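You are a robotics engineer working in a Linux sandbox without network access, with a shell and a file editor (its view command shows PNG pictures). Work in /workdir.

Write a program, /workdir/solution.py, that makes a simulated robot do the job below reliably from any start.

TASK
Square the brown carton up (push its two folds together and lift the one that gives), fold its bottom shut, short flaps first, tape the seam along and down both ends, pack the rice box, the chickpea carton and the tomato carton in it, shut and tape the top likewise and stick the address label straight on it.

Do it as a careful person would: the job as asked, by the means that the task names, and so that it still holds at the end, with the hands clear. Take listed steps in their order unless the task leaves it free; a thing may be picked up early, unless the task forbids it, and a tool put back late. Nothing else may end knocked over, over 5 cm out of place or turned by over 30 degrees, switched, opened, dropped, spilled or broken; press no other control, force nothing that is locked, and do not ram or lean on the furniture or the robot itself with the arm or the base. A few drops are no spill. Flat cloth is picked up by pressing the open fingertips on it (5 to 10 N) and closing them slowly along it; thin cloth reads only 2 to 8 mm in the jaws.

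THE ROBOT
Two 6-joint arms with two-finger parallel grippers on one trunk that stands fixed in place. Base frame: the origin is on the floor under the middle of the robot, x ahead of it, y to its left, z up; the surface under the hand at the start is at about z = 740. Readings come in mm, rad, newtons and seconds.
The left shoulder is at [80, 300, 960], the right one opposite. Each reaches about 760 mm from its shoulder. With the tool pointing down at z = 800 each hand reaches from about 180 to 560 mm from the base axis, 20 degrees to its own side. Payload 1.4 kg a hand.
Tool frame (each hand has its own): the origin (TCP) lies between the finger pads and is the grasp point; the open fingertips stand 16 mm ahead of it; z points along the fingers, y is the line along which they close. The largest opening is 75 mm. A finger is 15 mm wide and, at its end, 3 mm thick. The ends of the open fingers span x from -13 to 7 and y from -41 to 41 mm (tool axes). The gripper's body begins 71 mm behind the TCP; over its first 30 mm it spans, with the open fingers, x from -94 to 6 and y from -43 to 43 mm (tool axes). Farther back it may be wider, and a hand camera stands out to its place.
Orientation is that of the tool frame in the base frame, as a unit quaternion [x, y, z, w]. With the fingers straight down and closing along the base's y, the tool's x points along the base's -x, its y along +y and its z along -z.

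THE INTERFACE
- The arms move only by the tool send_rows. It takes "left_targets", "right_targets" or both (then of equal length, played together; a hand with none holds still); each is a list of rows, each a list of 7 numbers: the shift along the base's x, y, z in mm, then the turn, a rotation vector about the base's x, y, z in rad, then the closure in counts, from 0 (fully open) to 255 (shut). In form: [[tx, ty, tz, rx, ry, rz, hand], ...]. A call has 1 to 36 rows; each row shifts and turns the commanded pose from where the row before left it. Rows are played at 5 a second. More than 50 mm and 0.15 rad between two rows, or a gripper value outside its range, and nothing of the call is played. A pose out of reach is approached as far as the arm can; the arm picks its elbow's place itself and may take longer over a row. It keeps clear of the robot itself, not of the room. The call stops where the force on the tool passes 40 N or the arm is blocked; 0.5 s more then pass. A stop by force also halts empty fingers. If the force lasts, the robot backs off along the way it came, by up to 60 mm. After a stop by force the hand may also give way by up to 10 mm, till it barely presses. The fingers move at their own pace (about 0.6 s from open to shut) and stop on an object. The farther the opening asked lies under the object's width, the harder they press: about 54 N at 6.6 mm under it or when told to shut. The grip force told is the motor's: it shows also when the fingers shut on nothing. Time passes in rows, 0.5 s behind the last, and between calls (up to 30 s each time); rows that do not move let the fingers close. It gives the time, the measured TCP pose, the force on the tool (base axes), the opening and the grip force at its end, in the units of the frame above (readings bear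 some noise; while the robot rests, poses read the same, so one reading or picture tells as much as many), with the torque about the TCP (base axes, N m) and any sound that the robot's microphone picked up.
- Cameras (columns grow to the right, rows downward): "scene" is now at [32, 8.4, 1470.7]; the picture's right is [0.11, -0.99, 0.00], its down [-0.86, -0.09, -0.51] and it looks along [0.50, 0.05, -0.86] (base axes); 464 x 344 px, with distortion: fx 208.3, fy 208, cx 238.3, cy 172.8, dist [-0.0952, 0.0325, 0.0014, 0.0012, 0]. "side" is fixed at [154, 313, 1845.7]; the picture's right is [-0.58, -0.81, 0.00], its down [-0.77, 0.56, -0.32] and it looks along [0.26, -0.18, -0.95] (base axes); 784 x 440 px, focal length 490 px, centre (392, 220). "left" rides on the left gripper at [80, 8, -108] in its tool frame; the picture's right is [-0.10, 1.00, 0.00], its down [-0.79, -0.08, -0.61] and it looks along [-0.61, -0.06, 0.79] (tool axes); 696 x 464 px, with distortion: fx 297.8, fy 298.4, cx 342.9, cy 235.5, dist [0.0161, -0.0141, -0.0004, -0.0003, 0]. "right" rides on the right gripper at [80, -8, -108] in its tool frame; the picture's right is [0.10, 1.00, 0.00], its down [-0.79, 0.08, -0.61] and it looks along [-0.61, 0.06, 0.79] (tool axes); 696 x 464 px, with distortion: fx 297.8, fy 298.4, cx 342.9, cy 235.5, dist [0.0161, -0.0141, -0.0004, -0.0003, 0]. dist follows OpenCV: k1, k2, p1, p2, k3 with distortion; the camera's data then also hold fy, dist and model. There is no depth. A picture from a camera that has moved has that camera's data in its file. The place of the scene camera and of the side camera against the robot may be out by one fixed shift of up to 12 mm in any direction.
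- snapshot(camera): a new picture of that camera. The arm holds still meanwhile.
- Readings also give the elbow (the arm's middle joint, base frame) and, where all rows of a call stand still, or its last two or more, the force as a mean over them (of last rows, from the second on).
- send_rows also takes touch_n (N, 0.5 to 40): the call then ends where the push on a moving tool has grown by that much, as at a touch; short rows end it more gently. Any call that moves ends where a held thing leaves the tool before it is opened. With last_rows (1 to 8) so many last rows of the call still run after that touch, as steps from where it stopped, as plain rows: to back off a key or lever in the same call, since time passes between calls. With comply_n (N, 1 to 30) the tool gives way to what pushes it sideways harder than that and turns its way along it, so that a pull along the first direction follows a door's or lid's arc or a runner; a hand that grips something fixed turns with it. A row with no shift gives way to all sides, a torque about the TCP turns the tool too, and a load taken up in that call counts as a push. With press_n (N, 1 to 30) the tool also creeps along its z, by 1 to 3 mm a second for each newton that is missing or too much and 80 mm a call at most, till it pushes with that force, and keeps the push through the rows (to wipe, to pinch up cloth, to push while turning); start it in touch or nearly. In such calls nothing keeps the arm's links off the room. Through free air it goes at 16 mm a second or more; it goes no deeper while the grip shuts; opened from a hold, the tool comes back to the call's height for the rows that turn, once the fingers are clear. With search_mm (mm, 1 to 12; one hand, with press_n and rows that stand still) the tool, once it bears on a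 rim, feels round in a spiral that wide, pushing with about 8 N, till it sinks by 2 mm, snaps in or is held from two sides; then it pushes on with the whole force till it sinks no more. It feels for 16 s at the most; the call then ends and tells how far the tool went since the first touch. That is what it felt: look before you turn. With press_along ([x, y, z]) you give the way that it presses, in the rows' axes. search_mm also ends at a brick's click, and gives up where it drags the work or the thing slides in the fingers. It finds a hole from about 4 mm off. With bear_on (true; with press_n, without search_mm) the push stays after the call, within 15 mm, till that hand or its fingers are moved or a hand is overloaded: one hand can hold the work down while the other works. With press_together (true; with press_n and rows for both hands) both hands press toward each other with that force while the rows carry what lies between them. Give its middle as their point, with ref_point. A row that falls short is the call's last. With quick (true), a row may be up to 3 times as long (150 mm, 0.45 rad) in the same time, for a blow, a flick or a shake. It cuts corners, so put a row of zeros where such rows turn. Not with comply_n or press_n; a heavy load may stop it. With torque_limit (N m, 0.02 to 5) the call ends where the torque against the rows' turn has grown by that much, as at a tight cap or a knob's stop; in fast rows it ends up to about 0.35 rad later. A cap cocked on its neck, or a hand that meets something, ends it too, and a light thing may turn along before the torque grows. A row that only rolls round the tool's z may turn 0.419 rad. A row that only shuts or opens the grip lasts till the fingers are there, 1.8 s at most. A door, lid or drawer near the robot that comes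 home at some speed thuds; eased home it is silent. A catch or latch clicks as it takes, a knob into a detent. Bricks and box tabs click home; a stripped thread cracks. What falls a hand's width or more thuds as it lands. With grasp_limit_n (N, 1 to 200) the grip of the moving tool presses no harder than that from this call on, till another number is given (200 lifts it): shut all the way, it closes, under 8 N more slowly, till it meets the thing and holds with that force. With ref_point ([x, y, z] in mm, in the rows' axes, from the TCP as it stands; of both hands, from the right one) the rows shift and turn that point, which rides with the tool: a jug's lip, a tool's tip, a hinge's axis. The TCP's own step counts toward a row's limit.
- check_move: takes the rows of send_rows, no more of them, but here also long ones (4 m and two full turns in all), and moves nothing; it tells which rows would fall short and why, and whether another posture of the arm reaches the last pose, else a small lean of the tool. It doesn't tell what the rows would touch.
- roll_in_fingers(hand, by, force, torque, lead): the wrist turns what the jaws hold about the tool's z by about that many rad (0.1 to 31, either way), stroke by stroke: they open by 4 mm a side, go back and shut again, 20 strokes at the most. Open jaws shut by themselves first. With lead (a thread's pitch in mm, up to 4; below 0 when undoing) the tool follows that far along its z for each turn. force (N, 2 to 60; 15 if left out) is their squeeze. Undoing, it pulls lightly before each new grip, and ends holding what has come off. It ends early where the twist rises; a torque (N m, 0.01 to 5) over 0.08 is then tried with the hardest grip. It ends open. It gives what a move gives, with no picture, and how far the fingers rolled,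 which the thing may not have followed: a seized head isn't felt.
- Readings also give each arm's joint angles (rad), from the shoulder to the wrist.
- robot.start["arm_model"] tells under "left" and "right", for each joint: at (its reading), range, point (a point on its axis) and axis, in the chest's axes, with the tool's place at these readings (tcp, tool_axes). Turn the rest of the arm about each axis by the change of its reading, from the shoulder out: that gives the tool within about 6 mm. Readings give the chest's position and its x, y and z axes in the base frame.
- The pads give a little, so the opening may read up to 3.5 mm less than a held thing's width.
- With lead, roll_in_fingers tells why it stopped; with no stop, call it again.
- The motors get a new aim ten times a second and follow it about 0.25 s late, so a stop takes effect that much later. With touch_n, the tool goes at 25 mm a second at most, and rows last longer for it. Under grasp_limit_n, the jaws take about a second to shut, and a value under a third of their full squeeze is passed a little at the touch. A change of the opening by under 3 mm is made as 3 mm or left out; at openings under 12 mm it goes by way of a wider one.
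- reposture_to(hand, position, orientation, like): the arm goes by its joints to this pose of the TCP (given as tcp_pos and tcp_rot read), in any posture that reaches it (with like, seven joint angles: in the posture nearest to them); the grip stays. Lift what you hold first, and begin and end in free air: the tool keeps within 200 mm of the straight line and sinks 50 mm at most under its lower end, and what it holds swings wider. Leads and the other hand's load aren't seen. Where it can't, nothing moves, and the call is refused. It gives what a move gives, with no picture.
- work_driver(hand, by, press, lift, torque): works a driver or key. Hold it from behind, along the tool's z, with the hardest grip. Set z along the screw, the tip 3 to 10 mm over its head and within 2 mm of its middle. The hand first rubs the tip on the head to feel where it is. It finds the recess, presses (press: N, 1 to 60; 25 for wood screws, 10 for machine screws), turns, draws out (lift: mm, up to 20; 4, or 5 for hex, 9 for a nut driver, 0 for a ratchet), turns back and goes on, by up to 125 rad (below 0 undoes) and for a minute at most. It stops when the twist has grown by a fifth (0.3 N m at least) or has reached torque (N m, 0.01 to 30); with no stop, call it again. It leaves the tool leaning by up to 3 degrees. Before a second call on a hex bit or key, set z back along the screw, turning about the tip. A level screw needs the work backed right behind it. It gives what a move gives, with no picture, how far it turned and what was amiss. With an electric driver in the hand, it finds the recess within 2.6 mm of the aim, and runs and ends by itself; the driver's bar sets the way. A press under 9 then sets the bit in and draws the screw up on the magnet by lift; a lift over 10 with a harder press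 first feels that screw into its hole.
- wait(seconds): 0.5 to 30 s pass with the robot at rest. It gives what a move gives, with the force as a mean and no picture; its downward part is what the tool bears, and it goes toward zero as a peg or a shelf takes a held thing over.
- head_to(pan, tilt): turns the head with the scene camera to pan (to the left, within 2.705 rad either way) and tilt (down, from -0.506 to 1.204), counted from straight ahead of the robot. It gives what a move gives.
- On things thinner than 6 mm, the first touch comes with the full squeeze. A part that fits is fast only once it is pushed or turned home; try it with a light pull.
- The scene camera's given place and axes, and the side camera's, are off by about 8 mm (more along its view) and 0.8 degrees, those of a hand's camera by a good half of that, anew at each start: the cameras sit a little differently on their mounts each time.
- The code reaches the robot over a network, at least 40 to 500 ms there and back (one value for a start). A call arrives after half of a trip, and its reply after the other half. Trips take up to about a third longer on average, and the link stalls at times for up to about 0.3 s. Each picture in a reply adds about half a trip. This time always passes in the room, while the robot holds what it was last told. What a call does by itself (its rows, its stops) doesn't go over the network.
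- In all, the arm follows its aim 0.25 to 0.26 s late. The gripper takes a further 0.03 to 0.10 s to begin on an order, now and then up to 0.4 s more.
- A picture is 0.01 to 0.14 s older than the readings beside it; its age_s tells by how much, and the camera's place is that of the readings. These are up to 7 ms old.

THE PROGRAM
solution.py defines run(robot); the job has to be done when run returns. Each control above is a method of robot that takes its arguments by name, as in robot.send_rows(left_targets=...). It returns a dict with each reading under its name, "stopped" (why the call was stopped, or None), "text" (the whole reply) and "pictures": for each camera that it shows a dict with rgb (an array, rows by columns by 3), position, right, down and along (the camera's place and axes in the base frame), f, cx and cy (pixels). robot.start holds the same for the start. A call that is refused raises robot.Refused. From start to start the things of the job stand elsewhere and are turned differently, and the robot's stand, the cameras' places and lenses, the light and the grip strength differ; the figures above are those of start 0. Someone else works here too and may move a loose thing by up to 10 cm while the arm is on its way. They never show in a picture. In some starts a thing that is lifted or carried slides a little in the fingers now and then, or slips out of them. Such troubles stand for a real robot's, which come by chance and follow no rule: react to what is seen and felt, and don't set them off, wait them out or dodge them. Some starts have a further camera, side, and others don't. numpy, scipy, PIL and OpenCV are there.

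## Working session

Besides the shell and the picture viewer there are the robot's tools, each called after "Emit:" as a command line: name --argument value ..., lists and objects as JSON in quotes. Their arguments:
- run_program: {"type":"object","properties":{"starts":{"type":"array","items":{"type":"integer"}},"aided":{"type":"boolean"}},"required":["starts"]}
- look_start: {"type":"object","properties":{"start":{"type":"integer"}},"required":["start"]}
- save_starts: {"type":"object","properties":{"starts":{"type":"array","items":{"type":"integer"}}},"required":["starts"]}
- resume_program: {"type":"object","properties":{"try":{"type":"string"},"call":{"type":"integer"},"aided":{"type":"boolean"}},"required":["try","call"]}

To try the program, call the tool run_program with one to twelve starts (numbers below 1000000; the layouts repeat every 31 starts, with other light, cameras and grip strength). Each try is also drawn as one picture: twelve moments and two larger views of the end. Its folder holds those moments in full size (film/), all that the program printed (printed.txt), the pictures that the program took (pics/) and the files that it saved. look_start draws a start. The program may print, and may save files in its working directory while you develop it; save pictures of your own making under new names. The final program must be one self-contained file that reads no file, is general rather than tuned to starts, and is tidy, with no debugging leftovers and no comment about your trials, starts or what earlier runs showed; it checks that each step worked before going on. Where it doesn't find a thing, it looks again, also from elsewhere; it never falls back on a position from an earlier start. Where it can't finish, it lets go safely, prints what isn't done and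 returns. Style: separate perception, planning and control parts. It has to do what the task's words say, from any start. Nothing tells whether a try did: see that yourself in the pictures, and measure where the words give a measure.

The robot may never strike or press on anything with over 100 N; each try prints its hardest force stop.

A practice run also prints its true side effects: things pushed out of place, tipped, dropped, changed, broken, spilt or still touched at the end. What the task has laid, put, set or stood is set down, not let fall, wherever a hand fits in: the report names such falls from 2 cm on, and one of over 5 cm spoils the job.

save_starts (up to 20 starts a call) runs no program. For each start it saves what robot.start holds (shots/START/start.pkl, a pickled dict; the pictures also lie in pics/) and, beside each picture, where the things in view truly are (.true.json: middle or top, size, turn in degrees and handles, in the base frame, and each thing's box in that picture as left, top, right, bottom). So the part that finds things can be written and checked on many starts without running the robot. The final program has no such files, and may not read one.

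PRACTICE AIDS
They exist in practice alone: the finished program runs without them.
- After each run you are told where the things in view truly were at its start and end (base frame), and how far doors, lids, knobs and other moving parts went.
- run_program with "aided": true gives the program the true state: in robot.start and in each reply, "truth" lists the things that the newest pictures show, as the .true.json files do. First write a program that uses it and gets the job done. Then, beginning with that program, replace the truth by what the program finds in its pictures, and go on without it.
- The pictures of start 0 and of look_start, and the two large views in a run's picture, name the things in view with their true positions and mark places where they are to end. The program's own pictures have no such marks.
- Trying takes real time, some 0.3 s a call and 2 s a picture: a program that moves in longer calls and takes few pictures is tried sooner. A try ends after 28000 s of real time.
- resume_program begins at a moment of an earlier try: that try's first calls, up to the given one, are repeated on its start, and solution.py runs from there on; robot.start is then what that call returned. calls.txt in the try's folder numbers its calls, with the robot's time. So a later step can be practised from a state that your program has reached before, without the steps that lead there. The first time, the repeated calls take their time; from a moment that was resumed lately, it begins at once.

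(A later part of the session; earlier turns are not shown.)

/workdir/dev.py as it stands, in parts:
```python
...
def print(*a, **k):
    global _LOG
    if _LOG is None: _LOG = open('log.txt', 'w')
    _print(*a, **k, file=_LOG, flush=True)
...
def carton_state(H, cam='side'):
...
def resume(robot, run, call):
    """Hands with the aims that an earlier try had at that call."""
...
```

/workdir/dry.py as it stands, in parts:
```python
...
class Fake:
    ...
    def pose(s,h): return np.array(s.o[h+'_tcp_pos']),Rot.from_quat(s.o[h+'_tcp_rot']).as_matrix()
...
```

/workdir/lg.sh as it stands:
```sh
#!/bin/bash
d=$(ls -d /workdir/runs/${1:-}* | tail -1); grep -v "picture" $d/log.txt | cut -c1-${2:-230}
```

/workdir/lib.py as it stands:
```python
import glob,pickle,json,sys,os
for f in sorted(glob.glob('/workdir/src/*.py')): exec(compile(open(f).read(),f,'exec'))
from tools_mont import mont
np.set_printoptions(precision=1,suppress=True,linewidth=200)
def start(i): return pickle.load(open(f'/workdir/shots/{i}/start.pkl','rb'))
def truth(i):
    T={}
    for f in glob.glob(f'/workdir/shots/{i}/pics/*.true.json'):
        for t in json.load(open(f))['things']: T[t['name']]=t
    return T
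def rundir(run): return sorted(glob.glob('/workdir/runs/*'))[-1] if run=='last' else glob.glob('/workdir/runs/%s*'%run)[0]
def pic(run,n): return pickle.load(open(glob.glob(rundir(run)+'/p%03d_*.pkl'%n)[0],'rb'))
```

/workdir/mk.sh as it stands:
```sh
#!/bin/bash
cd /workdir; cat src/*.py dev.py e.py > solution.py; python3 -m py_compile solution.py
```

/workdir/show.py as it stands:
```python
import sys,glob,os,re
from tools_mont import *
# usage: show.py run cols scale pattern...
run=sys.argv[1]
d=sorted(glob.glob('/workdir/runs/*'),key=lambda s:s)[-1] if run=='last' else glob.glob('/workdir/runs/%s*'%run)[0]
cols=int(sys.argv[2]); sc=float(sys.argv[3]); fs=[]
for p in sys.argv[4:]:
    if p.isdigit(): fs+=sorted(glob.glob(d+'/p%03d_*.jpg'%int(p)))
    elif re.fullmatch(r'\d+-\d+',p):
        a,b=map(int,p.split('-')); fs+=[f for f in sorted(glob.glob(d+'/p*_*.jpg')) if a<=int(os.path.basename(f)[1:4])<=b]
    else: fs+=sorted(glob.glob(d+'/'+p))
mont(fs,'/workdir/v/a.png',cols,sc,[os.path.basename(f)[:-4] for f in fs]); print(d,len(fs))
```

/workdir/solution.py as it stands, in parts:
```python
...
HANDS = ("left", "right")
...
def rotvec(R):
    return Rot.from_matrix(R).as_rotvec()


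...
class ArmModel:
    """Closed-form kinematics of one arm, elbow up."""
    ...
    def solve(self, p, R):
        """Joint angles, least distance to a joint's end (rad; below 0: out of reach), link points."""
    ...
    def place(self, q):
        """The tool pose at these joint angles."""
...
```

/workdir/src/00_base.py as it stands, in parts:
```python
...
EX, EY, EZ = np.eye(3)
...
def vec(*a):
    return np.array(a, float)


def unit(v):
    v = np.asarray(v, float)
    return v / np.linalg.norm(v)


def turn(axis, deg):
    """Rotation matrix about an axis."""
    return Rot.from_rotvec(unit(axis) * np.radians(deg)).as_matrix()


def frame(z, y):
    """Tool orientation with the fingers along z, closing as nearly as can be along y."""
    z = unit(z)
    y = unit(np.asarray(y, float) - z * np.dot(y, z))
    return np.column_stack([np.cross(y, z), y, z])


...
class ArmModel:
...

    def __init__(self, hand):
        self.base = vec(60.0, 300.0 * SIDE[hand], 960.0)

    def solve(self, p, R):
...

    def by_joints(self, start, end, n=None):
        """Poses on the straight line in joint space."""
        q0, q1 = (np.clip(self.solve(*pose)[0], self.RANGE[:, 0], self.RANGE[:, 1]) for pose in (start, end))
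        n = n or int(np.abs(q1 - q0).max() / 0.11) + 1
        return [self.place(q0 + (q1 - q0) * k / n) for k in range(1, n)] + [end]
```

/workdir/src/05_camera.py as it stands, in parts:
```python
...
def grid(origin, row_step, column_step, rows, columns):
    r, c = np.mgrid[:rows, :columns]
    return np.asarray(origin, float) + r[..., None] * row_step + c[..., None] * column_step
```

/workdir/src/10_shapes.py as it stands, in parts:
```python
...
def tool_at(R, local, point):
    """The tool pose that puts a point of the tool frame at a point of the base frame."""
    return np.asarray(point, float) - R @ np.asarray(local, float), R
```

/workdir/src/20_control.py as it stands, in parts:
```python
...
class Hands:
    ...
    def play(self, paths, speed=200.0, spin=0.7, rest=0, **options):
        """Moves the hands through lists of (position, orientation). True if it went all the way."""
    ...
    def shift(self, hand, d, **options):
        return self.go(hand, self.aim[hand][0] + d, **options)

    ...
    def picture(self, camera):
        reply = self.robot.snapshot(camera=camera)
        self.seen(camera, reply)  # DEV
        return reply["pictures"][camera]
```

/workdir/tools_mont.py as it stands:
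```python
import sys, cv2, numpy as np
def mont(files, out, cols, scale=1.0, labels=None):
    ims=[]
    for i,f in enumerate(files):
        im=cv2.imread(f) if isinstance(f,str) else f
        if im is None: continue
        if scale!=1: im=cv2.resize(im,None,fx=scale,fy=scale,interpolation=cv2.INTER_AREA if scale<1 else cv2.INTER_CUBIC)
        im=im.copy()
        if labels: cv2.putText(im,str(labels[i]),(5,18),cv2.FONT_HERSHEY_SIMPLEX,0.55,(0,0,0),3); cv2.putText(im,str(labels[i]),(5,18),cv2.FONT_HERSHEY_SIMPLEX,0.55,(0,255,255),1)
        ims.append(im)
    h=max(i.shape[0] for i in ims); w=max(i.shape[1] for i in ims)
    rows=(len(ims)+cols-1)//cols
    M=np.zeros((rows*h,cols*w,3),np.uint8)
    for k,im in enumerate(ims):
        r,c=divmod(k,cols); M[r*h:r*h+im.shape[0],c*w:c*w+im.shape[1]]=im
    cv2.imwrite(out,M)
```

View /workdir/start0/pics/000_side.png

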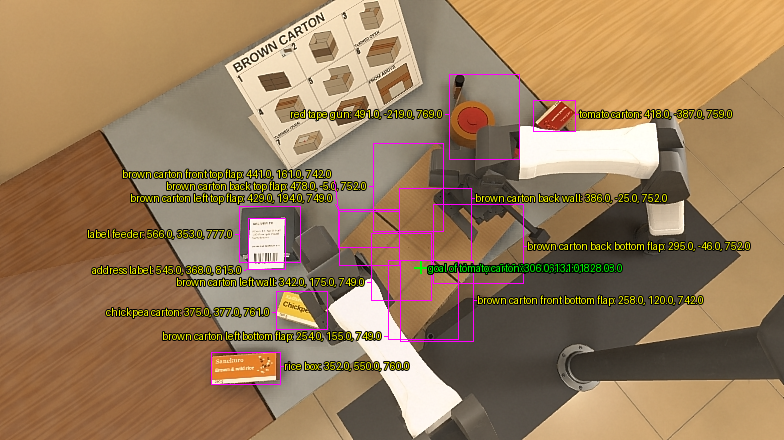

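```bash
cd /workdir; ./lg.sh 012; ls runs/012*; python3 -c "
from lib import *
for n,t in truth(11).items(): print(t)
"
```

```text
 16 t 29.4 | l [511 216 753] e[3.5 6.5 -2.3] r[1 -2 0] F[3 5 1] o0.0 | r [369 -168 764] e[-2.1 -7.2 -6.7] r[-3 1 0] F[-2 -6 1] o0.0 
     bbf=0 btf=0 bw=178 fbf=0 ftf=0 lbf=0 ltf=0 lw=2 rbf=0 | inside [430 119 831] y-111 t | 
 18 t 31.4 | l [511 216 768] e[4.5 8.1 -5.7] r[2 -2 0] F[0 3 0] o0.0 | r [369 -168 779] e[-1.9 -6.2 -7.1] r[-3 0 0] F[-1 -3 -2] o0.0 
     bbf=0 btf=0 bw=178 fbf=0 ftf=0 lbf=0 ltf=0 lw=2 rbf=0 | inside [431 120 843] y-111 t | 
 20 t 33.5 | l [509 211 773] e[7.7 12.3 -8.8] r[3 -3 -1] F[4 6 -1] o0.0 | r [371 -162 784] e[-3.7 -10.3 -11.1] r[-4 1 0] F[-3 -6 -1] o0.0 
     bbf=0 btf=0 bw=178 fbf=0 ftf=0 lbf=0 ltf=0 lw=2 rbf=0 | inside [432 121 844] y-111 t | 
 22 t 35.5 | l [506 205 778] e[11.9 17.1 -11.9] r[5 -4 -1] F[4 9 -1] o0.0 | r [373 -157 789] e[-6. -13.9 -13.3] r[-5 1 0] F[-2 -8 0] o0.0 
     bbf=0 btf=0 bw=178 fbf=0 ftf=0 lbf=0 ltf=0 lw=2 rbf=0 | inside [433 121 846] y-111 t | 
 26 t 38.5 | l [504 200 783] e[16.3 21.3 -14. ] r[6 -6 -1] F[4 9 -1] o0.0 | r [376 -151 794] e[-8.4 -16.7 -16.8] r[-7 2 -1] F[-4 -10 -2] o0.0 
     bbf=0 btf=0 bw=169 fbf=0 ftf=0 lbf=0 ltf=0 lw=10 rbf=0 rw=10 | inside [433 116 840] y-112 t | 
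 28 t 40.5 | l [502 194 788] e[19.2 24.7 -16.1] r[7 -7 -1] F[6 11 0] o0.0 | r [378 -146 799] e[-11. -20.2 -19.7] r[-8 3 -1] F[-5 -13 -1] o0.0 
     bbf=0 btf=0 bw=166 fbf=0 ftf=0 lbf=0 ltf=0 lw=13 rbf=0 rw=13 | inside [433 115 840] y-112 t | 
 30 t 42.6 | l [500 188 793] e[23.2 28.7 -17.7] r[8 -8 -1] F[6 14 -1] o0.0 | r [380 -140 804] e[-14. -23.6 -23.1] r[-9 3 -1] F[-6 -14  0] o0.0 
     bbf=0 btf=0 bw=165 fbf=0 ftf=0 lbf=0 ltf=0 lw=14 rbf=0 rw=14 | inside [434 114 842] y-113 t | 
 34 t 45.5 | l [498 183 798] e[26.9 32.7 -19. ] r[9 -9 -1] F[8 16 0] o0.0 | r [382 -134 809] e[-16.7 -27.5 -26.3] r[-10  4 -1] F[-6 -16  1] o0.0 
     bbf=0 btf=0 bw=164 fbf=0 ftf=0 lbf=0 ltf=0 lw=15 rbf=0 rw=15 | inside [435 113 843] y-113 t | 
 36 t 47.6 | l [496 177 803] e[31.4 36.2 -19.8] r[10 -10 -1] F[8 18 0] o0.0 | r [384 -129 814] e[-20.5 -30.8 -29.1] r[-11  5 -1] F[-7 -17  0] o0.0 
     bbf=0 btf=0 bw=162 fbf=0 ftf=0 lbf=0 ltf=0 lw=17 rbf=0 rw=17 | inside [436 112 845] y-114 t | 
 40 t 50.5 | l [494 172 808] e[35.7 39.6 -20.7] r[11 -11 -1] F[8 18 0] o0.0 | r [386 -123 819] e[-23.4 -34. -31.2] r[-12  6 -1] F[-9 -18  1] o0.0 
     bbf=0 btf=0 bw=160 fbf=0 ftf=0 lbf=0 ltf=0 lw=19 rbf=0 rw=19 | inside [437 111 847] y-115 t | 
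 42 t 52.5 | l [491 166 813] e[40.3 42.9 -21.7] r[12 -13  0] F[10 19 2] o0.0 | r [388 -118 824] e[-26.6 -37.2 -33.9] r[-13  7 -1] F[-8 -21  2] o0.0 
     bbf=0 btf=0 bw=159 fbf=0 ftf=0 lbf=0 ltf=0 lw=20 rbf=0 rw=20 | inside [438 109 849] y-116 t | 
calls.txt
film
film.png
log.txt
p017_side.jpg
p017_side.pkl
p019_side.jpg
p019_side.pkl
p021_side.jpg
p021_side.pkl
p023_side.jpg
p023_side.pkl
p024_left.jpg
p024_left.pkl
p025_right.jpg
p025_right.pkl
p027_side.jpg
p027_side.pkl
p029_side.jpg
p029_side.pkl
p031_side.jpg
p031_side.pkl
p032_left.jpg
p032_left.pkl
p033_right.jpg
p033_right.pkl
p035_side.jpg
p035_side.pkl
p037_side.jpg
p037_side.pkl
p038_left.jpg
p038_left.pkl
p039_right.jpg
p039_right.pkl
p041_side.jpg
p041_side.pkl
p043_side.jpg
p043_side.pkl
pics
printed.txt
reads.pkl
solution.py
{'name': 'brown carton', 'centre': [470.0, 98.0, 742.0], 'size': [240.0, 101.0, 4.0], 'yaw': -111.0, 'tilt': 0, 'foot_top_z': [740.0, 743.0], 'box': [70, 229, 189, 282]}
{'name': 'rice box', 'centre': [381.0, 443.0, 760.0], 'size': [135.0, 56.0, 40.0], 'yaw': -113.0, 'tilt': 0, 'foot_top_z': [740.0, 780.0], 'box': [251, 178, 349, 246]}
{'name': 'brown carton inside', 'top': [428.0, 114.0, 828.0], 'size': [228.0, 158.0], 'yaw': -111.0}
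{'name': 'chickpea carton', 'centre': [451.0, 305.0, 761.0], 'size': [125.0, 56.0, 42.0], 'yaw': -19.0, 'tilt': 0, 'foot_top_z': [740.0, 782.0], 'box': [202, 212, 247, 268]}
{'name': 'tomato carton', 'centre': [362.0, -436.0, 759.0], 'size': [95.0, 54.0, 38.0], 'yaw': -179.0, 'tilt': 0, 'foot_top_z': [740.0, 778.0]}
{'name': 'address label', 'centre': [592.0, 394.0, 815.0], 'size': [76.0, 114.0, 0.0], 'yaw': -65.0, 'tilt': 0, 'foot_top_z': [814.0, 816.0], 'box': [271, 304, 322, 346]}
{'name': 'brown carton back bottom flap', 'centre': [322.0, -28.0, 752.0], 'handles': [[276.0, -52.0, 752.0]], 'moves': 'turns', 'axis': [-0.35, -0.94, 0.0], 'pivot': [363.0, -43.0, 752.0], 'now': 0.0, 'shut_open': [90.0, 0.0], 'box': [-24, 171, 71, 234]}
{'name': 'brown carton right bottom flap', 'centre': [313.0, -62.0, 745.0], 'handles': [[290.0, -24.0, 744.0]], 'moves': 'turns', 'axis': [0.35, 0.94, -0.03], 'pivot': [354.0, -77.0, 745.0], 'now': -0.0, 'shut_open': [90.0, 0.0], 'box': [-24, 168, 8, 178]}
{'name': 'brown carton back wall', 'centre': [410.0, -61.0, 752.0], 'moves': 'turns', 'axis': [-0.94, 0.35, 0.0], 'pivot': [368.0, -173.0, 750.0], 'now': 178.0, 'shut_open': [90.0, 0.0], 'box': [-24, 215, 88, 276]}
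{'name': 'brown carton front bottom flap', 'centre': [382.0, 131.0, 742.0], 'handles': [[363.0, 180.0, 742.0]], 'moves': 'turns', 'axis': [0.35, 0.94, 0.0], 'pivot': [422.0, 116.0, 742.0], 'now': 0.0, 'shut_open': [90.0, 0.0], 'box': [8, 174, 185, 251]}
{'name': 'brown carton back top flap', 'centre': [498.0, -94.0, 752.0], 'handles': [[530.0, -106.0, 752.0]], 'moves': 'turns', 'axis': [0.35, 0.94, 0.0], 'pivot': [457.0, -78.0, 752.0], 'now': 0.0, 'shut_open': [90.0, 0.0], 'box': [-24, 255, 97, 303]}
{'name': 'brown carton left bottom flap', 'centre': [398.0, 163.0, 749.0], 'handles': [[356.0, 149.0, 750.0]], 'moves': 'turns', 'axis': [-0.35, -0.94, 0.03], 'pivot': [438.0, 148.0, 749.0], 'now': 0.0, 'shut_open': [90.0, 0.0], 'box': [59, 192, 184, 255]}
{'name': 'brown carton left wall', 'centre': [482.0, 131.0, 749.0], 'moves': 'turns', 'axis': [-0.94, 0.35, 0.0], 'pivot': [452.0, 52.0, 750.0], 'now': 2.0, 'shut_open': [90.0, 0.0], 'box': [73, 235, 188, 288]}
{'name': 'red tape gun', 'centre': [493.0, -269.0, 769.0], 'size': [307.0, 125.0, 58.0], 'yaw': -7.0, 'tilt': 0, 'foot_top_z': [740.0, 798.0], 'handles': [[398.0, -275.0, 769.0]], 'box': [-24, 284, -10, 315]}
{'name': 'brown carton front top flap', 'centre': [557.0, 66.0, 742.0], 'handles': [[590.0, 53.0, 742.0]], 'moves': 'turns', 'axis': [-0.35, -0.94, 0.0], 'pivot': [517.0, 81.0, 742.0], 'now': 0.0, 'shut_open': [90.0, 0.0], 'box': [87, 275, 97, 299]}
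{'name': 'brown carton left top flap', 'centre': [566.0, 100.0, 749.0], 'handles': [[599.0, 88.0, 749.0]], 'moves': 'turns', 'axis': [0.35, 0.94, -0.03], 'pivot': [526.0, 115.0, 749.0], 'now': 0.0, 'shut_open': [90.0, 0.0], 'box': [88, 274, 182, 311]}
```

```bash
cd /workdir; cat > t2.py <<'E'
from lib import *
def jac(M,q):
    p,R=M.place(q); J=np.zeros((6,6))
    for i in range(6):
        d=np.zeros(6); d[i]=1e-5; p2,R2=M.place(q+d); J[:3,i]=(p2-p)/1e-5/1000; J[3:,i]=rotvec(R2@R.T)/1e-5
    return J
D=[]
for run in sorted(glob.glob('runs/*')):
    if not os.path.exists(run+'/reads.pkl'): continue
    for e in pickle.load(open(run+'/reads.pkl','rb')):
        if len(e)<3 or e[1].get('stopped'): continue
        for h in HANDS:
            M=ArmModel(h); o=e[1]
            p=np.array(o[h+'_tcp_pos']);R=Rot.from_quat(o[h+'_tcp_rot']).as_matrix()
            qm,m,_=M.solve(p,R); qc,m2,_=M.solve(*e[2][h])
            if m2<0: continue
            W=np.concatenate([o[h+'_ft_force'],o[h+'_ft_torque']])
            D.append(np.concatenate([qm-qc,jac(M,qm).T@W]))
D=np.array(D); print(len(D))
np.set_printoptions(precision=3,suppress=True)
for i in range(6):
    k=np.linalg.lstsq(np.column_stack([D[:,i],np.ones(len(D))]),D[:,6+i],rcond=None)[0]
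    print(i,k,np.std(D[:,6+i]-k[0]*D[:,i]-k[1]).round(3),np.abs(D[:,6+i]).max().round(2), np.percentile(np.abs(D[:,6+i]),50).round(2))
E
python3 t2.py; ./lg.sh 011; grep -n "def run" -A40 runs/011*/solution.py
```

```text
122
0 [310.404  -0.033] 0.965 10.01 0.5
1 [85.801 -0.38 ] 1.051 4.84 0.49
2 [15.475 -0.072] 1.307 4.49 0.58
3 [13.97  -0.038] 0.266 3.95 0.28
4 [13.244  0.054] 0.161 2.9 0.12
5 [9.416 0.003] 0.059 0.84 0.05
 1 t 3.1 | l [451 305 863] e[0.7 1.5 2.4] r[0 0 0] F[-2 -1 0] o75.0 | r [412 -276 866] e[0.1 -1.8 -0. ] r[0 0 0] F[0 0 -1] o75.0 
 2 t 4.9 | l [451 305 763] e[0.9 -0.3 1.8] r[0 0 0] F[0 0 1] o75.0 | r [412 -276 766] e[0.9 -1.4 0.6] r[0 0 0] F[0 0 0] o75.0 
 3 t 7.1 | l [451 305 763] e[0.9 -0.4 1.6] r[0 0 0] F[0 0 2] o56.2 | r [412 -276 766] e[0.7 -1.8 0.3] r[0 0 0] F[0 0 3] o21.9 
 4 t 10.9 | l [461 565 763] e[-1.1 0.7 2.8] r[0 0 0] F[1 -1 4] o56.0 | r [462 -351 766] e[-0.7 0.3 1. ] r[0 0 0] F[2 0 3] o21.9 
 5 t 13.8 | l [461 565 763] e[-0.6 0.1 3.8] r[0 0 0] F[-1 0 -1] o75.0 | r [462 -351 766] e[-1.2 0.3 1.1] r[0 0 0] F[1 -1 0] o74.9 
 6 t 15.3 | l [461 565 853] e[0.1 0.2 -1.3] r[0 0 0] F[-1 -1 -1] o75.0 | r [462 -351 856] e[1.8 -0.2 -1.5] r[0 0 0] F[2 -1 -1] o74.9 
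 7 t 18.1 | l [519 236 861] e[0.4 1.3 -1. ] r[0 0 0] F[2 0 0] o0.0 | r [358 -197 861] e[0.6 0.9 -2.1] r[0 0 0] F[0 0 1] o0.0 
 8 t 19.7 | l [519 236 771] e[-2.4 -0.6 -1. ] r[0 0 0] F[-1 0 0] o0.0 | r [358 -197 771] e[2.2 1.6 -1.5] r[0 0 0] F[-1 0 0] o0.0 
 9 t 21.9 | l [517 233 750] e[0. 0. 0.] r[0 0 0] F[2 2 1] o0.0 TOUCH1l
 10 t 23.8 | r [359 -194 753] e[0. 0. 0.] r[0 0 0] F[1 0 0] o0.0 TOUCH1r
 11 t 25.0 | l [517 233 751] e[1. 0.2 0.6] r[0 0 0] F[0 0 0] o0.0 | r [359 -194 761] e[0.5 0.2 -0.3] r[0 0 0] F[0 -1 -1] o0.0 
 15 t 28.2 | l [512 220 751] e[1.6 3.6 -0.8] r[0 -1 0] F[3 3 1] o0.0 | r [368 -172 761] e[-1.2 -5.2 -3.6] r[-2 0 0] F[-1 -3 2] o0.0 
     bbf=0 btf=0 bw=178 fbf=0 ftf=0 lbf=0 ltf=0 lw=2 rbf=0 rw=2 | inside [429 118 831] y-111 t | 
 17 t 30.3 | l [509 213 751] e[4.6 9. -1. ] r[1 -2 0] F[3 9 4] o0.0 | r [371 -164 761] e[-3.3 -9.1 -6.2] r[-3 1 0] F[-3 -7 3] o0.0 
     bbf=0 btf=0 bw=178 fbf=0 ftf=0 lbf=0 ltf=0 lw=2 rbf=0 rw=2 | inside [430 119 833] y-111 t | 
 21 t 33.1 | l [506 205 751] e[7. 14.9 -1.5] r[3 -2 0] F[3 13 7] o0.0 | r [373 -157 761] e[-6.5 -14.2 -7.5] r[-4 2 -1] F[-6 -22 16] o0.0 
     bbf=0 btf=0 bw=178 fbf=0 ftf=0 lbf=0 ltf=0 lw=2 rbf=0 rw=2 | inside [430 119 833] y-111 t | 
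 23 t 35.0 | l [516 225 750] e[0. 0. 0.] r[0 0 0] F[0 5 4] o0.0 | r [358 -167 754] e[0. 0. 0.] r[0 0 0] F[0 -8 7] o0.0 stopped in row 4 (right hand): FORCE 40 N
     bbf=0 btf=0 bw=178 fbf=0 ftf=0 lbf=0 ltf=0 lw=2 rbf=0 rw=2 | inside [432 121 833] y-111 t | 
 25 t 37.1 | l [514 217 750] e[2.6 6.2 -0.3] r[1 -1 0] F[2 10 6] o0.0 | r [361 -160 754] e[-3. -5.8 -0.2] r[-1 1 0] F[-4 -18 16] o0.0 
     bbf=0 btf=0 bw=178 fbf=0 ftf=0 lbf=0 ltf=0 lw=2 rbf=0 rw=2 | inside [432 121 833] y-111 t | 
 29 t 40.0 | l [511 210 750] e[6.1 12.9 -0.5] r[3 -1 0] F[2 15 10] o0.0 | r [364 -152 754] e[-9.3 -8.1 -0.6] r[-1 2 0] F[-8 -24 22] o0.0 
     bbf=0 btf=0 bw=178 fbf=0 ftf=0 lbf=0 ltf=0 lw=2 rbf=0 rw=2 | inside [432 123 833] y-111 t | 
 31 t 41.5 | l [519 228 751] e[0. 0. 0.] r[0 0 0] F[-1 2 3] o0.0 | r [354 -162 754] e[0. 0. 0.] r[0 0 0] F[1 -6 8] o0.0 stopped in row 2 (right hand): FORCE 47 N
     bbf=0 btf=0 bw=178 fbf=0 ftf=0 lbf=0 ltf=0 lw=2 rbf=0 rw=2 | inside [433 125 832] y-111 t | 
353:def run(robot):
354-    H=Hands(robot)
355-    T={t['name']:t for t in robot.start['truth']}
356-    c=np.array(T['brown carton']['centre']); c[2]=740; yaw=T['brown carton']['yaw']
357-    a=-turn(EZ,yaw)[:,0]; b=np.cross(a,EZ)
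358-    g=T['red tape gun']; Rg=turn(EZ,g['yaw']); pg=np.array(g['centre'])+Rg@vec(-80,-17,-3); Rr=frame(-EZ,Rg[:,1])
359-    k=T['chickpea carton']; pk=np.array(k['centre'])+EZ*2; Rk=turn(turn(EZ,k['yaw'])[:,1],-10)@frame(-EZ,turn(EZ,k['yaw'])[:,1])
360-    H.travel({'left':(pk+EZ*100,Rk),'right':(pg+EZ*100,Rr)})
361-    H.play({'left':[(pk,Rk)],'right':[(pg,Rr)]},speed=100)
362-    H.set_opening('left',0); H.set_opening('right',0)
363-    H.play({'left':[(pk,Rk)],'right':[(pg,Rr)]},rest=4)
364-    dk=vec(10,260,0); dg=vec(50,-75,0)
365-    H.play({'left':[(pk+EZ*70,Rk),(pk+EZ*70+dk,turn(EZ,40)@Rk),(pk+dk,turn(EZ,40)@Rk)],'right':[(pg+EZ*40,Rr),(pg+EZ*40+dg,Rr),(pg+dg,Rr)]},speed=150)
366-    H.set_opening('left',75); H.set_opening('right',75)
367-    H.play({h:[H.aim[h]] for h in HANDS},rest=3)
368-    H.play({h:[(H.aim[h][0]+EZ*90,None)] for h in HANDS})
369-    RL=turn(b,-45)@turn(a,-15)@frame(-EZ,a); RR=turn(b,45)@frame(-EZ,a)
370-    tl=vec(1,0,16); tr=tl
371-    H.set_opening('left',0); H.set_opening('right',0)
372-    pl=c+a*135; pr=c-a*304
373-    H.travel({'left':tool_at(RL,tl,pl+EZ*110),'right':tool_at(RR,tr,pr+EZ*110)})
374-    H.play({'left':[tool_at(RL,tl,pl+EZ*20)],'right':[tool_at(RR,tr,pr+EZ*20)]},rest=1)
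375-    for h in HANDS:
376-        H.shift(h,-EZ*35,touch_n=5)
377-    H.play({'left':[(H.aim['left'][0]+EZ*1,None)],'right':[(H.aim['right'][0]+EZ*8,None)]},rest=1)
378-    H.picture('left'); H.picture('right'); H.picture('scene')
379-    for i in range(7):
380-        H.play({'left':[(H.aim['left'][0]-a*(14 if i==0 else 8),None)],'right':[(H.aim['right'][0]+a*(24 if i==0 else 8),None)]},speed=30,rest=2)
381-        carton_state(H)
382-        if i in (1,4,6): H.picture('left'); H.picture('right')
```

```bash
cd /workdir; cat >> t2.py <<'E'
import matplotlib; matplotlib.use('Agg'); import matplotlib.pyplot as plt
f,ax=plt.subplots(2,3,figsize=(11,6))
for i in range(6): ax.flat[i].plot(D[:,i],D[:,6+i],'.'); ax.flat[i].grid(); ax.flat[i].set_title('j%d'%(i+1))
plt.tight_layout(); plt.savefig('v/a.png',dpi=80)
E
python3 t2.py >/dev/null
```

```text
Traceback (most recent call last):
  File "/workdir/t2.py", line 24, in <module>
    import matplotlib; matplotlib.use('Agg'); import matplotlib.pyplot as plt
    ^^^^^^^^^^^^^^^^^
ModuleNotFoundError: No module named 'matplotlib'
```

View /workdir/v/a.png

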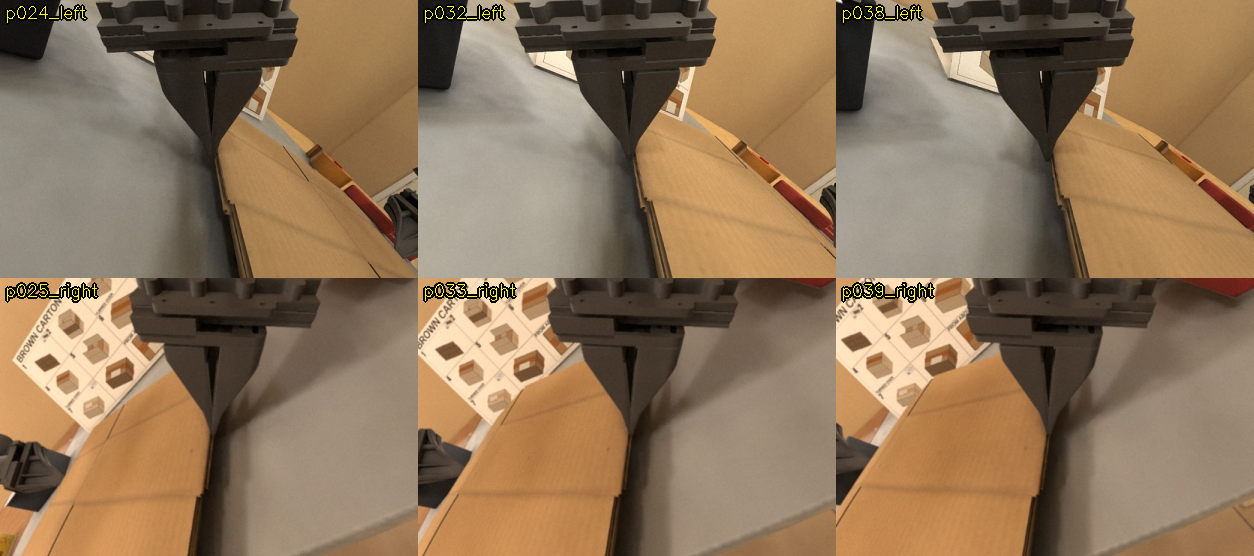

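```bash
cd /workdir; cat >> lib.py <<'E'
def plots(series,cols=3,w=330,h=230,out='/workdir/v/a.png'):
    """series: list of (title, [(x,y),...])"""
    rows=(len(series)+cols-1)//cols; im=np.full((rows*h,cols*w,3),255,np.uint8)
    C=[(200,0,0),(0,0,220),(0,150,0),(0,140,220),(150,0,150),(0,0,0)]
    for k,(t,xs) in enumerate(series):
        X=np.concatenate([x for x,y in xs]);Y=np.concatenate([y for x,y in xs]); x0,x1,y0,y1=X.min(),X.max()+1e-9,Y.min(),Y.max()+1e-9
        ox,oy=(k%cols)*w,(k//cols)*h
        P=lambda x,y:(int(ox+10+(x-x0)/(x1-x0)*(w-20)),int(oy+h-10-(y-y0)/(y1-y0)*(h-35)))
        cv2.rectangle(im,P(x0,y0),P(x1,y1),(180,180,180))
        if x0<0<x1: cv2.line(im,P(0,y0),P(0,y1),(200,200,200))
        if y0<0<y1: cv2.line(im,P(x0,0),P(x1,0),(200,200,200))
        for j,(x,y) in enumerate(xs):
            for u,v in zip(x,y): cv2.circle(im,P(u,v),2,C[j%6],-1)
        cv2.putText(im,'%s x[%.3g,%.3g] y[%.3g,%.3g]'%(t,x0,x1,y0,y1),(ox+5,oy+15),0,0.42,(0,0,0))
    cv2.imwrite(out,im)
E
python3 - <<'E'
s=open('/workdir/t2.py').read().split('import matplotlib')[0]+"plots([('j%d'%(i+1),[(D[:,i],D[:,6+i])]) for i in range(6)])\n"
open('/workdir/t2.py','w').write(s)
E
python3 t2.py >/dev/null
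```

```text
(no output)
```

View /workdir/v/a.png

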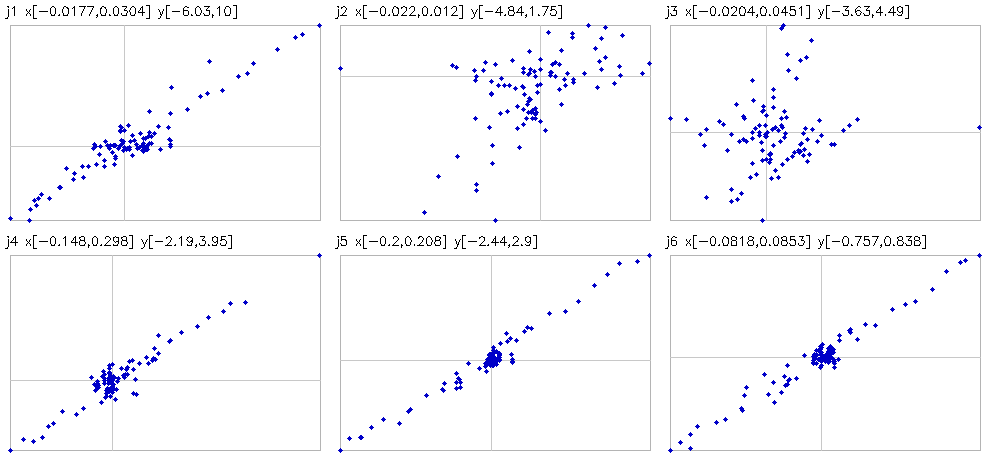

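```bash
cd /workdir; python3 - <<'E'
s=open('src/00_base.py').read()
s=s.replace('''
    def __init__(self, hand):
        self.base''','''    SPRING = np.array([330.0, 330.0, 330.0, 13.5, 13.3, 9.5])  # N m per rad

    def __init__(self, hand):
        self.base''')
s=s.replace('''    def by_joints(''','''    def pushing(self, p, R, force, local=(0, 0, 0), torque=(0, 0, 0)):
        """The pose to command so that the tool, at (p, R), exerts a force at a point of its frame."""
        q = self.solve(p, R)[0]
        p0, R0 = self.place(q)
        load = np.zeros(6)
        for i, step in enumerate(np.eye(6) * 1e-5):
            p1, R1 = self.place(q + step)
            load[i] = ((p1 - p0 + (R1 - R0) @ local) @ force / 1000 + rotvec(R1 @ R0.T) @ torque) / 1e-5
        return self.place(q + load / self.SPRING)

    def by_joints(''')
open('src/00_base.py','w').write(s)
E
cat > e.py <<'E'
def run(robot):
    H=resume(robot,'011',11)
    c=vec(470,98,740); yaw=-111
    a=-turn(EZ,yaw)[:,0]; b=np.cross(a,EZ); TIP=vec(1,0,16)
    L,Rr=H.model['left'],H.model['right']
    tip=lambda h:H.pose(h)[0]+H.pose(h)[1]@TIP
    RL,RR=H.aim['left'][1],H.aim['right'][1]
    zl,zr=tip('left')[2]-1.6,tip('right')[2]-1
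    H.play({'left':[(H.aim['left'][0]-a*14-EZ,None)],'right':[(H.aim['right'][0]+a*24,None)]},speed=30,rest=1)
    A,C=tip('left'),tip('right'); A[2]=zl; C[2]=zr; print(A,C,np.linalg.norm(A-C))
    def step(th,F,**k):
        t=np.radians(th); Ct=C+a*170*(1-np.cos(t))+EZ*(170*np.sin(t)-6)
        d=unit(A-Ct)
        R2=turn(b,min(th,30)*0.5)@RR
        ok=H.play({'left':[L.pushing(*tool_at(RL,TIP,A),-a*F*np.cos(t)-EZ*2,TIP)],'right':[Rr.pushing(*tool_at(R2,TIP,Ct),unit(d+a*np.cos(t)-EZ*np.sin(t))*F,TIP)]},speed=50,rest=1)
        print('   th',th,'F',F,'tips',tip('left')-A,tip('right')-Ct); T=carton_state(H); return T['brown carton left wall']['now']
    for th,F in ((3,5),(5,8),(8,10),(12,12),(16,14),(20,16)):
        w=step(th,F)
        if w>6: break
    for th in (30,45,60,75,90):
        step(th,4)
        if th in (45,90): H.picture('scene')
    H.picture('right')
E
./mk.sh; python3 dry.py 11 011 11
```

```text
1 {'left chic': (3, 4), 'left table': (-2, 2), 'right handle': (-15, 2)}
2 {'left chic': (0, 0), 'right handle': (-7, 0)}
4 {'left chic': (-2, 0), 'right handle': (-2, 0)}
6 {'left chic': (-3, 1), 'right handle': (5, 1)}
8 {'left chic': (-4, 2)}
10 {'left chic': (-5, 2)}
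12 {'left chic': (-6, 1)}
14 {'left chic': (-4, 0), 'left table': (-1, 4)}
16 {'left chic': (1, 0), 'left table': (-2, 5)}
19 {'left chic': (2, 2), 'left table': (-3, 5)}
21 {'left chic': (2, 0), 'left table': (-5, 4)}
23 {'left chic': (3, 0), 'left table': (-6, 5)}
calls 26 t 40.60000000000001
```

Emit:
resume_program --try "011_start11" --call 11 --aided true

```text
start 11: the program ran to its end; ended at 49 s after 24 calls; force stops 0; side effects: kit carton right is still touched; kit carton back is still touched; kit carton left is still touched; picture: runs/013_start11/film.png
truly, at the start (base frame, mm): brown carton middle [470.0, 98.0, 742.0], turned -111.0 degrees; rice box middle [381.0, 443.0, 760.0], turned -113.0 degrees; brown carton inside top [428.0, 114.0, 828.0], turned -111.0 degrees; chickpea carton middle [451.0, 305.0, 761.0], turned -19.0 degrees; tomato carton middle [362.0, -436.0, 759.0], turned -179.0 degrees; address label middle [592.0, 394.0, 815.0], turned -65.0 degrees; brown carton back bottom flap middle [322.0, -28.0, 752.0], turned to 0.0 degrees (shut 90.0, open 0.0); brown carton right bottom flap middle [313.0, -62.0, 745.0], turned to -0.0 degrees (shut 90.0, open 0.0); brown carton back wall middle [410.0, -61.0, 752.0], turned to 178.0 degrees (shut 90.0, open 0.0); brown carton front bottom flap middle [382.0, 131.0, 742.0], turned to 0.0 degrees (shut 90.0, open 0.0); brown carton back top flap middle [498.0, -94.0, 752.0], turned to 0.0 degrees (shut 90.0, open 0.0); brown carton left bottom flap middle [398.0, 163.0, 749.0], turned to 0.0 degrees (shut 90.0, open 0.0); brown carton left wall middle [482.0, 131.0, 749.0], turned to 2.0 degrees (shut 90.0, open 0.0); red tape gun middle [493.0, -269.0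, 769.0], turned -7.0 degrees; brown carton front top flap middle [557.0, 66.0, 742.0], turned to 0.0 degrees (shut 90.0, open 0.0); brown carton left top flap middle [566.0, 100.0, 749.0], turned to 0.0 degrees (shut 90.0, open 0.0)
truly, at the end (base frame, mm): brown carton middle [473.0, 105.0, 744.0], turned -110.0 degrees; rice box middle [381.0, 443.0, 760.0], turned -113.0 degrees; brown carton inside top [431.0, 118.0, 831.0], turned -110.0 degrees; chickpea carton middle [461.0, 566.0, 761.0], turned 21.0 degrees; tomato carton middle [362.0, -436.0, 759.0], turned -179.0 degrees; address label middle [592.0, 394.0, 815.0], turned -65.0 degrees; brown carton left wall middle [514.0, 219.0, 834.0], turned to 90.7 degrees (shut 90.0, open 0.0); brown carton right wall middle [432.0, -10.0, 829.0], turned to 90.7 degrees (shut 90.0, open 0.0); brown carton left bottom flap middle [429.0, 250.0, 834.0], turned to 0.0 degrees (shut 90.0, open 0.0); brown carton left top flap middle [599.0, 189.0, 834.0], turned to 0.0 degrees (shut 90.0, open 0.0); brown carton right top flap middle [516.0, -41.0, 828.0], turned to -0.0 degrees (shut 90.0, open 0.0); brown carton right bottom flap middle [347.0, 20.0, 828.0], turned to -0.0 degrees (shut 90.0, open 0.0); brown carton back wall middle [473.0, 104.0, 918.0], turned to 89.3 degrees (shut 90.0, open 0.0); brown carton front bottom flap middle [385.0, 137.0, 744.0], turned to 0.0 degrees (shut 90.0, open 0.0); brown carton back top flap middle [561.0, 72.0, 918.0], turned to 0.0 degrees (shut 90.0, open 0.0); brown carton front top flap middle [561.0, 73.0, 744.0], turned to 0.0 degrees (shut 90.0, open 0.0)
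truly, parts that move: brown carton back bottom flap turns from 90 (shut) to 0 (open) degrees: 0 at the start, 0 to 0 on the way, 0 at the end; brown carton right bottom flap turns from 90 (shut) to 0 (open) degrees: -0 at the start, -0 to -0 on the way, -0 at the end; brown carton back wall turns from 90 (shut) to 0 (open) degrees: 178 at the start, 89.3 to 178 on the way, 89.3 at the end; brown carton front bottom flap turns from 90 (shut) to 0 (open) degrees: 0 at the start, 0 to 0 on the way, 0 at the end; brown carton back top flap turns from 90 (shut) to 0 (open) degrees: 0 at the start, 0 to 0 on the way, 0 at the end; brown carton left bottom flap turns from 90 (shut) to 0 (open) degrees: 0 at the start, 0 to 0 on the way, 0 at the end; brown carton left wall turns from 90 (shut) to 0 (open) degrees: 2 at the start, 2 to 90.7 on the way, 90.7 at the end; brown carton front top flap turns from 90 (shut) to 0 (open) degrees: 0 at the start, 0 to 0 on the way, 0 at the end
```

```bash
cd /workdir; ./lg.sh; python3 show.py last 3 0.9 '*scene.jpg' '*right.jpg'
```

```text
 12 t 26.8 | l [512 220 750] e[1.2 3.8 0.4] r[0 -1 0] F[2 5 2] o0.0 | r [368 -172 761] e[-1. -5.6 -3.4] r[-2 0 0] F[-2 -3 1] o0.0 
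[512.5 212.5 739.1] [ 369.7 -166.7  748.8] 405.3316511892391
 13 t 28.0 | l [507 217 753] e[4.5 6.4 -2.3] r[2 -2 0] F[3 3 1] o0.0 | r [370 -173 768] e[-1. -6.9 -5.9] r[-3 0 0] F[0 -4 0] o0.0 
   th 3 F 5 tips [-1.9 -0.6  0.2] [ 2.6 -2.1 -0.3]
     bbf=0 btf=0 bw=178 fbf=0 ftf=0 lbf=0 ltf=0 lw=2 rbf=0 | inside [430 117 832] y-110 t | 
 15 t 29.6 | l [503 212 757] e[8.2 11. -6.4] r[3 -3 -1] F[2 5 1] o0.0 | r [372 -170 777] e[-2.1 -9.6 -9.6] r[-4 1 -1] F[-1 -5 0] o0.0 
   th 5 F 8 tips [-2.3 -1.6  0.2] [ 3.1 -2.5 -1. ]
     bbf=0 btf=0 bw=178 fbf=0 ftf=0 lbf=0 ltf=0 lw=2 rbf=0 | inside [431 118 834] y-110 t | 
 17 t 31.2 | l [501 208 760] e[10.8 14.1 -9. ] r[4 -4 -1] F[1 8 1] o0.0 | r [373 -169 787] e[-1.5 -10.4 -11.1] r[-5 1 -1] F[-3 -7 0] o0.0 
   th 8 F 10 tips [-2.2 -2.   0.3] [ 4.2 -2.6 -1.4]
     bbf=0 btf=0 bw=178 fbf=0 ftf=0 lbf=0 ltf=0 lw=2 rbf=0 | inside [432 120 836] y-110 t | 
 19 t 33.1 | l [498 205 762] e[13.  16.9 -11.5] r[5 -5 -1] F[5 10 3] o0.0 | r [373 -167 798] e[-3. -11.3 -13.1] r[-5 1 -1] F[-4 -9 0] o0.0 
   th 12 F 12 tips [-2.3 -2.5  0.6] [ 2.8 -3.4 -3.4]
     bbf=0 btf=0 bw=178 fbf=0 ftf=0 lbf=0 ltf=0 lw=2 rbf=0 | inside [432 123 839] y-110 t | 
 21 t 35.0 | l [496 202 765] e[15.  19.3 -14.1] r[5 -6 -1] F[3 11 1] o0.0 | r [374 -165 809] e[-3.4 -10.9 -14.3] r[-6 1 -1] F[-3 -9 -1] o0.0 
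   th 16 F 14 tips [-2.4 -3.2  0.6] [ 2.4 -3.5 -5.3]
     bbf=0 btf=0 bw=168 fbf=0 ftf=0 lbf=0 ltf=0 lw=11 rbf=0 | inside [431 119 834] y-110 t | 
 23 t 37.0 | l [509 220 751] e[3.2 4.5 -0.7] r[1 -1 0] F[2 4 2] o0.0 | r [375 -158 836] e[0.2 -6.2 -8.6] r[-3 0 -1] F[0 -5 -1] o0.0 
   th 30 F 4 tips [-1.2  0.4 -0.3] [ 1.5 -6.  -9.2]
     bbf=0 btf=0 bw=153 fbf=0 ftf=0 lbf=0 ltf=0 lw=26 rbf=0 | inside [430 118 831] y-110 t | 
 25 t 39.4 | l [510 221 750] e[2.4 3.8 -0.1] r[1 -1 0] F[0 3 2] o0.0 | r [385 -134 869] e[0.1 -2.2 0.4] r[0 0 0] F[-2 -7 3] o0.0 
   th 45 F 4 tips [-1.   1.  -0.6] [ 1.4 -2.4 -1.4]
     bbf=0 btf=0 bw=135 fbf=0 ftf=0 lbf=0 ltf=0 lw=44 rbf=0 | inside [430 118 831] y-110 t | 
 28 t 42.3 | l [511 223 749] e[1.8 2.8 1.3] r[0 -1 0] F[0 3 2] o0.0 | r [397 -101 894] e[0.3 0.6 6. ] r[1 0 1] F[-2 -6 5] o0.0 
   th 60 F 4 tips [-0.5  1.6 -0.3] [ 1.1 -0.1  2.7]
     bbf=0 btf=0 bw=119 fbf=0 ftf=0 lbf=0 ltf=0 lw=60 rbf=0 rtf=0 | inside [431 119 831] y-110 t | 
 30 t 44.7 | l [513 225 747] e[0.9 1.5 2.3] r[0 0 0] F[-1 1 2] o0.0 | r [411 -64 909] e[0.9 4.5 10.8] r[2 -1 1] F[-1 -3 6] o0.0 
   th 75 F 4 tips [ 0.   2.1 -0.5] [1.1 3.1 5.6]
     bbf=0 btf=0 bw=104 fbf=0 ftf=0 lbf=0 ltf=0 lw=75 rbf=0 rtf=0 | inside [431 119 831] y-110 t | 
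 32 t 47.2 | l [514 227 746] e[-0.2 -0.3 3.5] r[0 0 0] F[2 2 3] o0.0 | r [426 -24 913] e[0.7 5.1 14.6] r[3 -2 2] F[-1 -1 7] o0.0 
   th 90 F 4 tips [ 0.5  2.3 -0.7] [-0.1  2.8  7.2]
     btf=0 bw=89 fbf=0 ftf=0 lbf=0 ltf=0 lw=90 rbf=0 rtf=0 rw=90 | inside [431 118 831] y-110 t | 
/workdir/runs/013_start11 3
```

View /workdir/v/a.png

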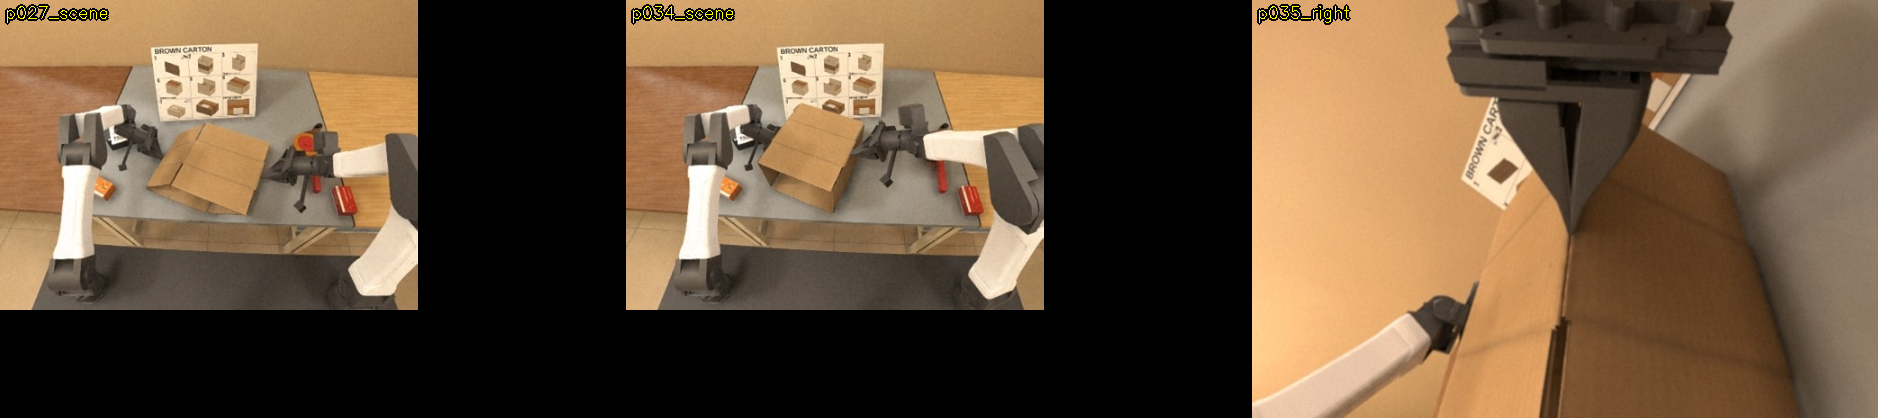

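```bash
cd /workdir
cat > e.py <<'E'
def run(robot):
    H=resume(robot,'013',32)
    c=vec(470,98,740); yaw=-111
    a=-turn(EZ,yaw)[:,0]; b=np.cross(a,EZ); TIP=vec(1,0,16)
    p0=H.aim['right'][0]
    H.shift('right',-a*15+EZ*15,speed=60); carton_state(H)
    H.shift('right',-a*35+EZ*5,speed=60); carton_state(H)
    H.shift('right',-a*60,speed=100); carton_state(H)
    robot.wait(seconds=10); carton_state(H)
    robot.wait(seconds=30); carton_state(H)
E
./mk.sh
```

```text
(no output)
```

Emit:
resume_program --try "013_start11" --call 32 --aided true

```text
start 11: the program ran to its end; ended at 95 s after 10 calls; force stops 0; side effects: kit carton is still touched; picture: runs/014_start11/film.png
truly, at the start (base frame, mm): brown carton middle [470.0, 98.0, 742.0], turned -111.0 degrees; rice box middle [381.0, 443.0, 760.0], turned -113.0 degrees; brown carton inside top [428.0, 114.0, 828.0], turned -111.0 degrees; chickpea carton middle [451.0, 305.0, 761.0], turned -19.0 degrees; tomato carton middle [362.0, -436.0, 759.0], turned -179.0 degrees; address label middle [592.0, 394.0, 815.0], turned -65.0 degrees; brown carton back bottom flap middle [322.0, -28.0, 752.0], turned to 0.0 degrees (shut 90.0, open 0.0); brown carton right bottom flap middle [313.0, -62.0, 745.0], turned to -0.0 degrees (shut 90.0, open 0.0); brown carton back wall middle [410.0, -61.0, 752.0], turned to 178.0 degrees (shut 90.0, open 0.0); brown carton front bottom flap middle [382.0, 131.0, 742.0], turned to 0.0 degrees (shut 90.0, open 0.0); brown carton back top flap middle [498.0, -94.0, 752.0], turned to 0.0 degrees (shut 90.0, open 0.0); brown carton left bottom flap middle [398.0, 163.0, 749.0], turned to 0.0 degrees (shut 90.0, open 0.0); brown carton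 left wall middle [482.0, 131.0, 749.0], turned to 2.0 degrees (shut 90.0, open 0.0); red tape gun middle [493.0, -269.0, 769.0], turned -7.0 degrees; brown carton front top flap middle [557.0, 66.0, 742.0], turned to 0.0 degrees (shut 90.0, open 0.0); brown carton left top flap middle [566.0, 100.0, 749.0], turned to 0.0 degrees (shut 90.0, open 0.0)
truly, at the end (base frame, mm): brown carton middle [473.0, 105.0, 744.0], turned -110.0 degrees; rice box middle [381.0, 443.0, 760.0], turned -113.0 degrees; brown carton inside top [431.0, 118.0, 831.0], turned -110.0 degrees; chickpea carton middle [461.0, 566.0, 761.0], turned 21.0 degrees; tomato carton middle [362.0, -436.0, 759.0], turned -179.0 degrees; address label middle [592.0, 394.0, 815.0], turned -65.0 degrees; brown carton left wall middle [488.0, 145.0, 783.0], turned to 24.4 degrees (shut 90.0, open 0.0); brown carton left bottom flap middle [403.0, 175.0, 783.0], turned to 0.0 degrees (shut 90.0, open 0.0); brown carton left top flap middle [572.0, 115.0, 783.0], turned to 0.0 degrees (shut 90.0, open 0.0); brown carton back wall middle [421.0, -42.0, 815.0], turned to 155.6 degrees (shut 90.0, open 0.0); brown carton right wall middle [406.0, -83.0, 776.0], turned to 24.4 degrees (shut 90.0, open 0.0); brown carton front bottom flap middle [385.0, 136.0, 744.0], turned to -0.0 degrees (shut 90.0, open 0.0); brown carton front top flap middle [562.0, 73.0, 744.0], turned to 0.0 degrees (shut 90.0, open 0.0); brown carton back top flap middle [509.0, -74.0, 815.0], turned to 0.0 degrees (shut 90.0, open 0.0); brown carton back bottom flap middle [332.0, -11.0, 815.0], turned to 0.0 degrees (shut 90.0, open 0.0); brown carton right top flap middle [491.0, -113.0, 776.0], turned to -0.0 degrees (shut 90.0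, open 0.0)
truly, parts that move: brown carton back bottom flap turns from 90 (shut) to 0 (open) degrees: 0 at the start, 0 to 0 on the way, 0 at the end; brown carton right bottom flap turns from 90 (shut) to 0 (open) degrees: -0 at the start, -0 to -0 on the way, -0 at the end; brown carton back wall turns from 90 (shut) to 0 (open) degrees: 178 at the start, 89.3 to 178 on the way, 155.6 at the end; brown carton front bottom flap turns from 90 (shut) to 0 (open) degrees: 0 at the start, 0 to 0 on the way, -0 at the end; brown carton back top flap turns from 90 (shut) to 0 (open) degrees: 0 at the start, 0 to 0 on the way, 0 at the end; brown carton left bottom flap turns from 90 (shut) to 0 (open) degrees: 0 at the start, 0 to 0 on the way, 0 at the end; brown carton left wall turns from 90 (shut) to 0 (open) degrees: 2 at the start, 2 to 90.7 on the way, 24.4 at the end; brown carton front top flap turns from 90 (shut) to 0 (open) degrees: 0 at the start, 0 to 0 on the way, 0 at the end
```

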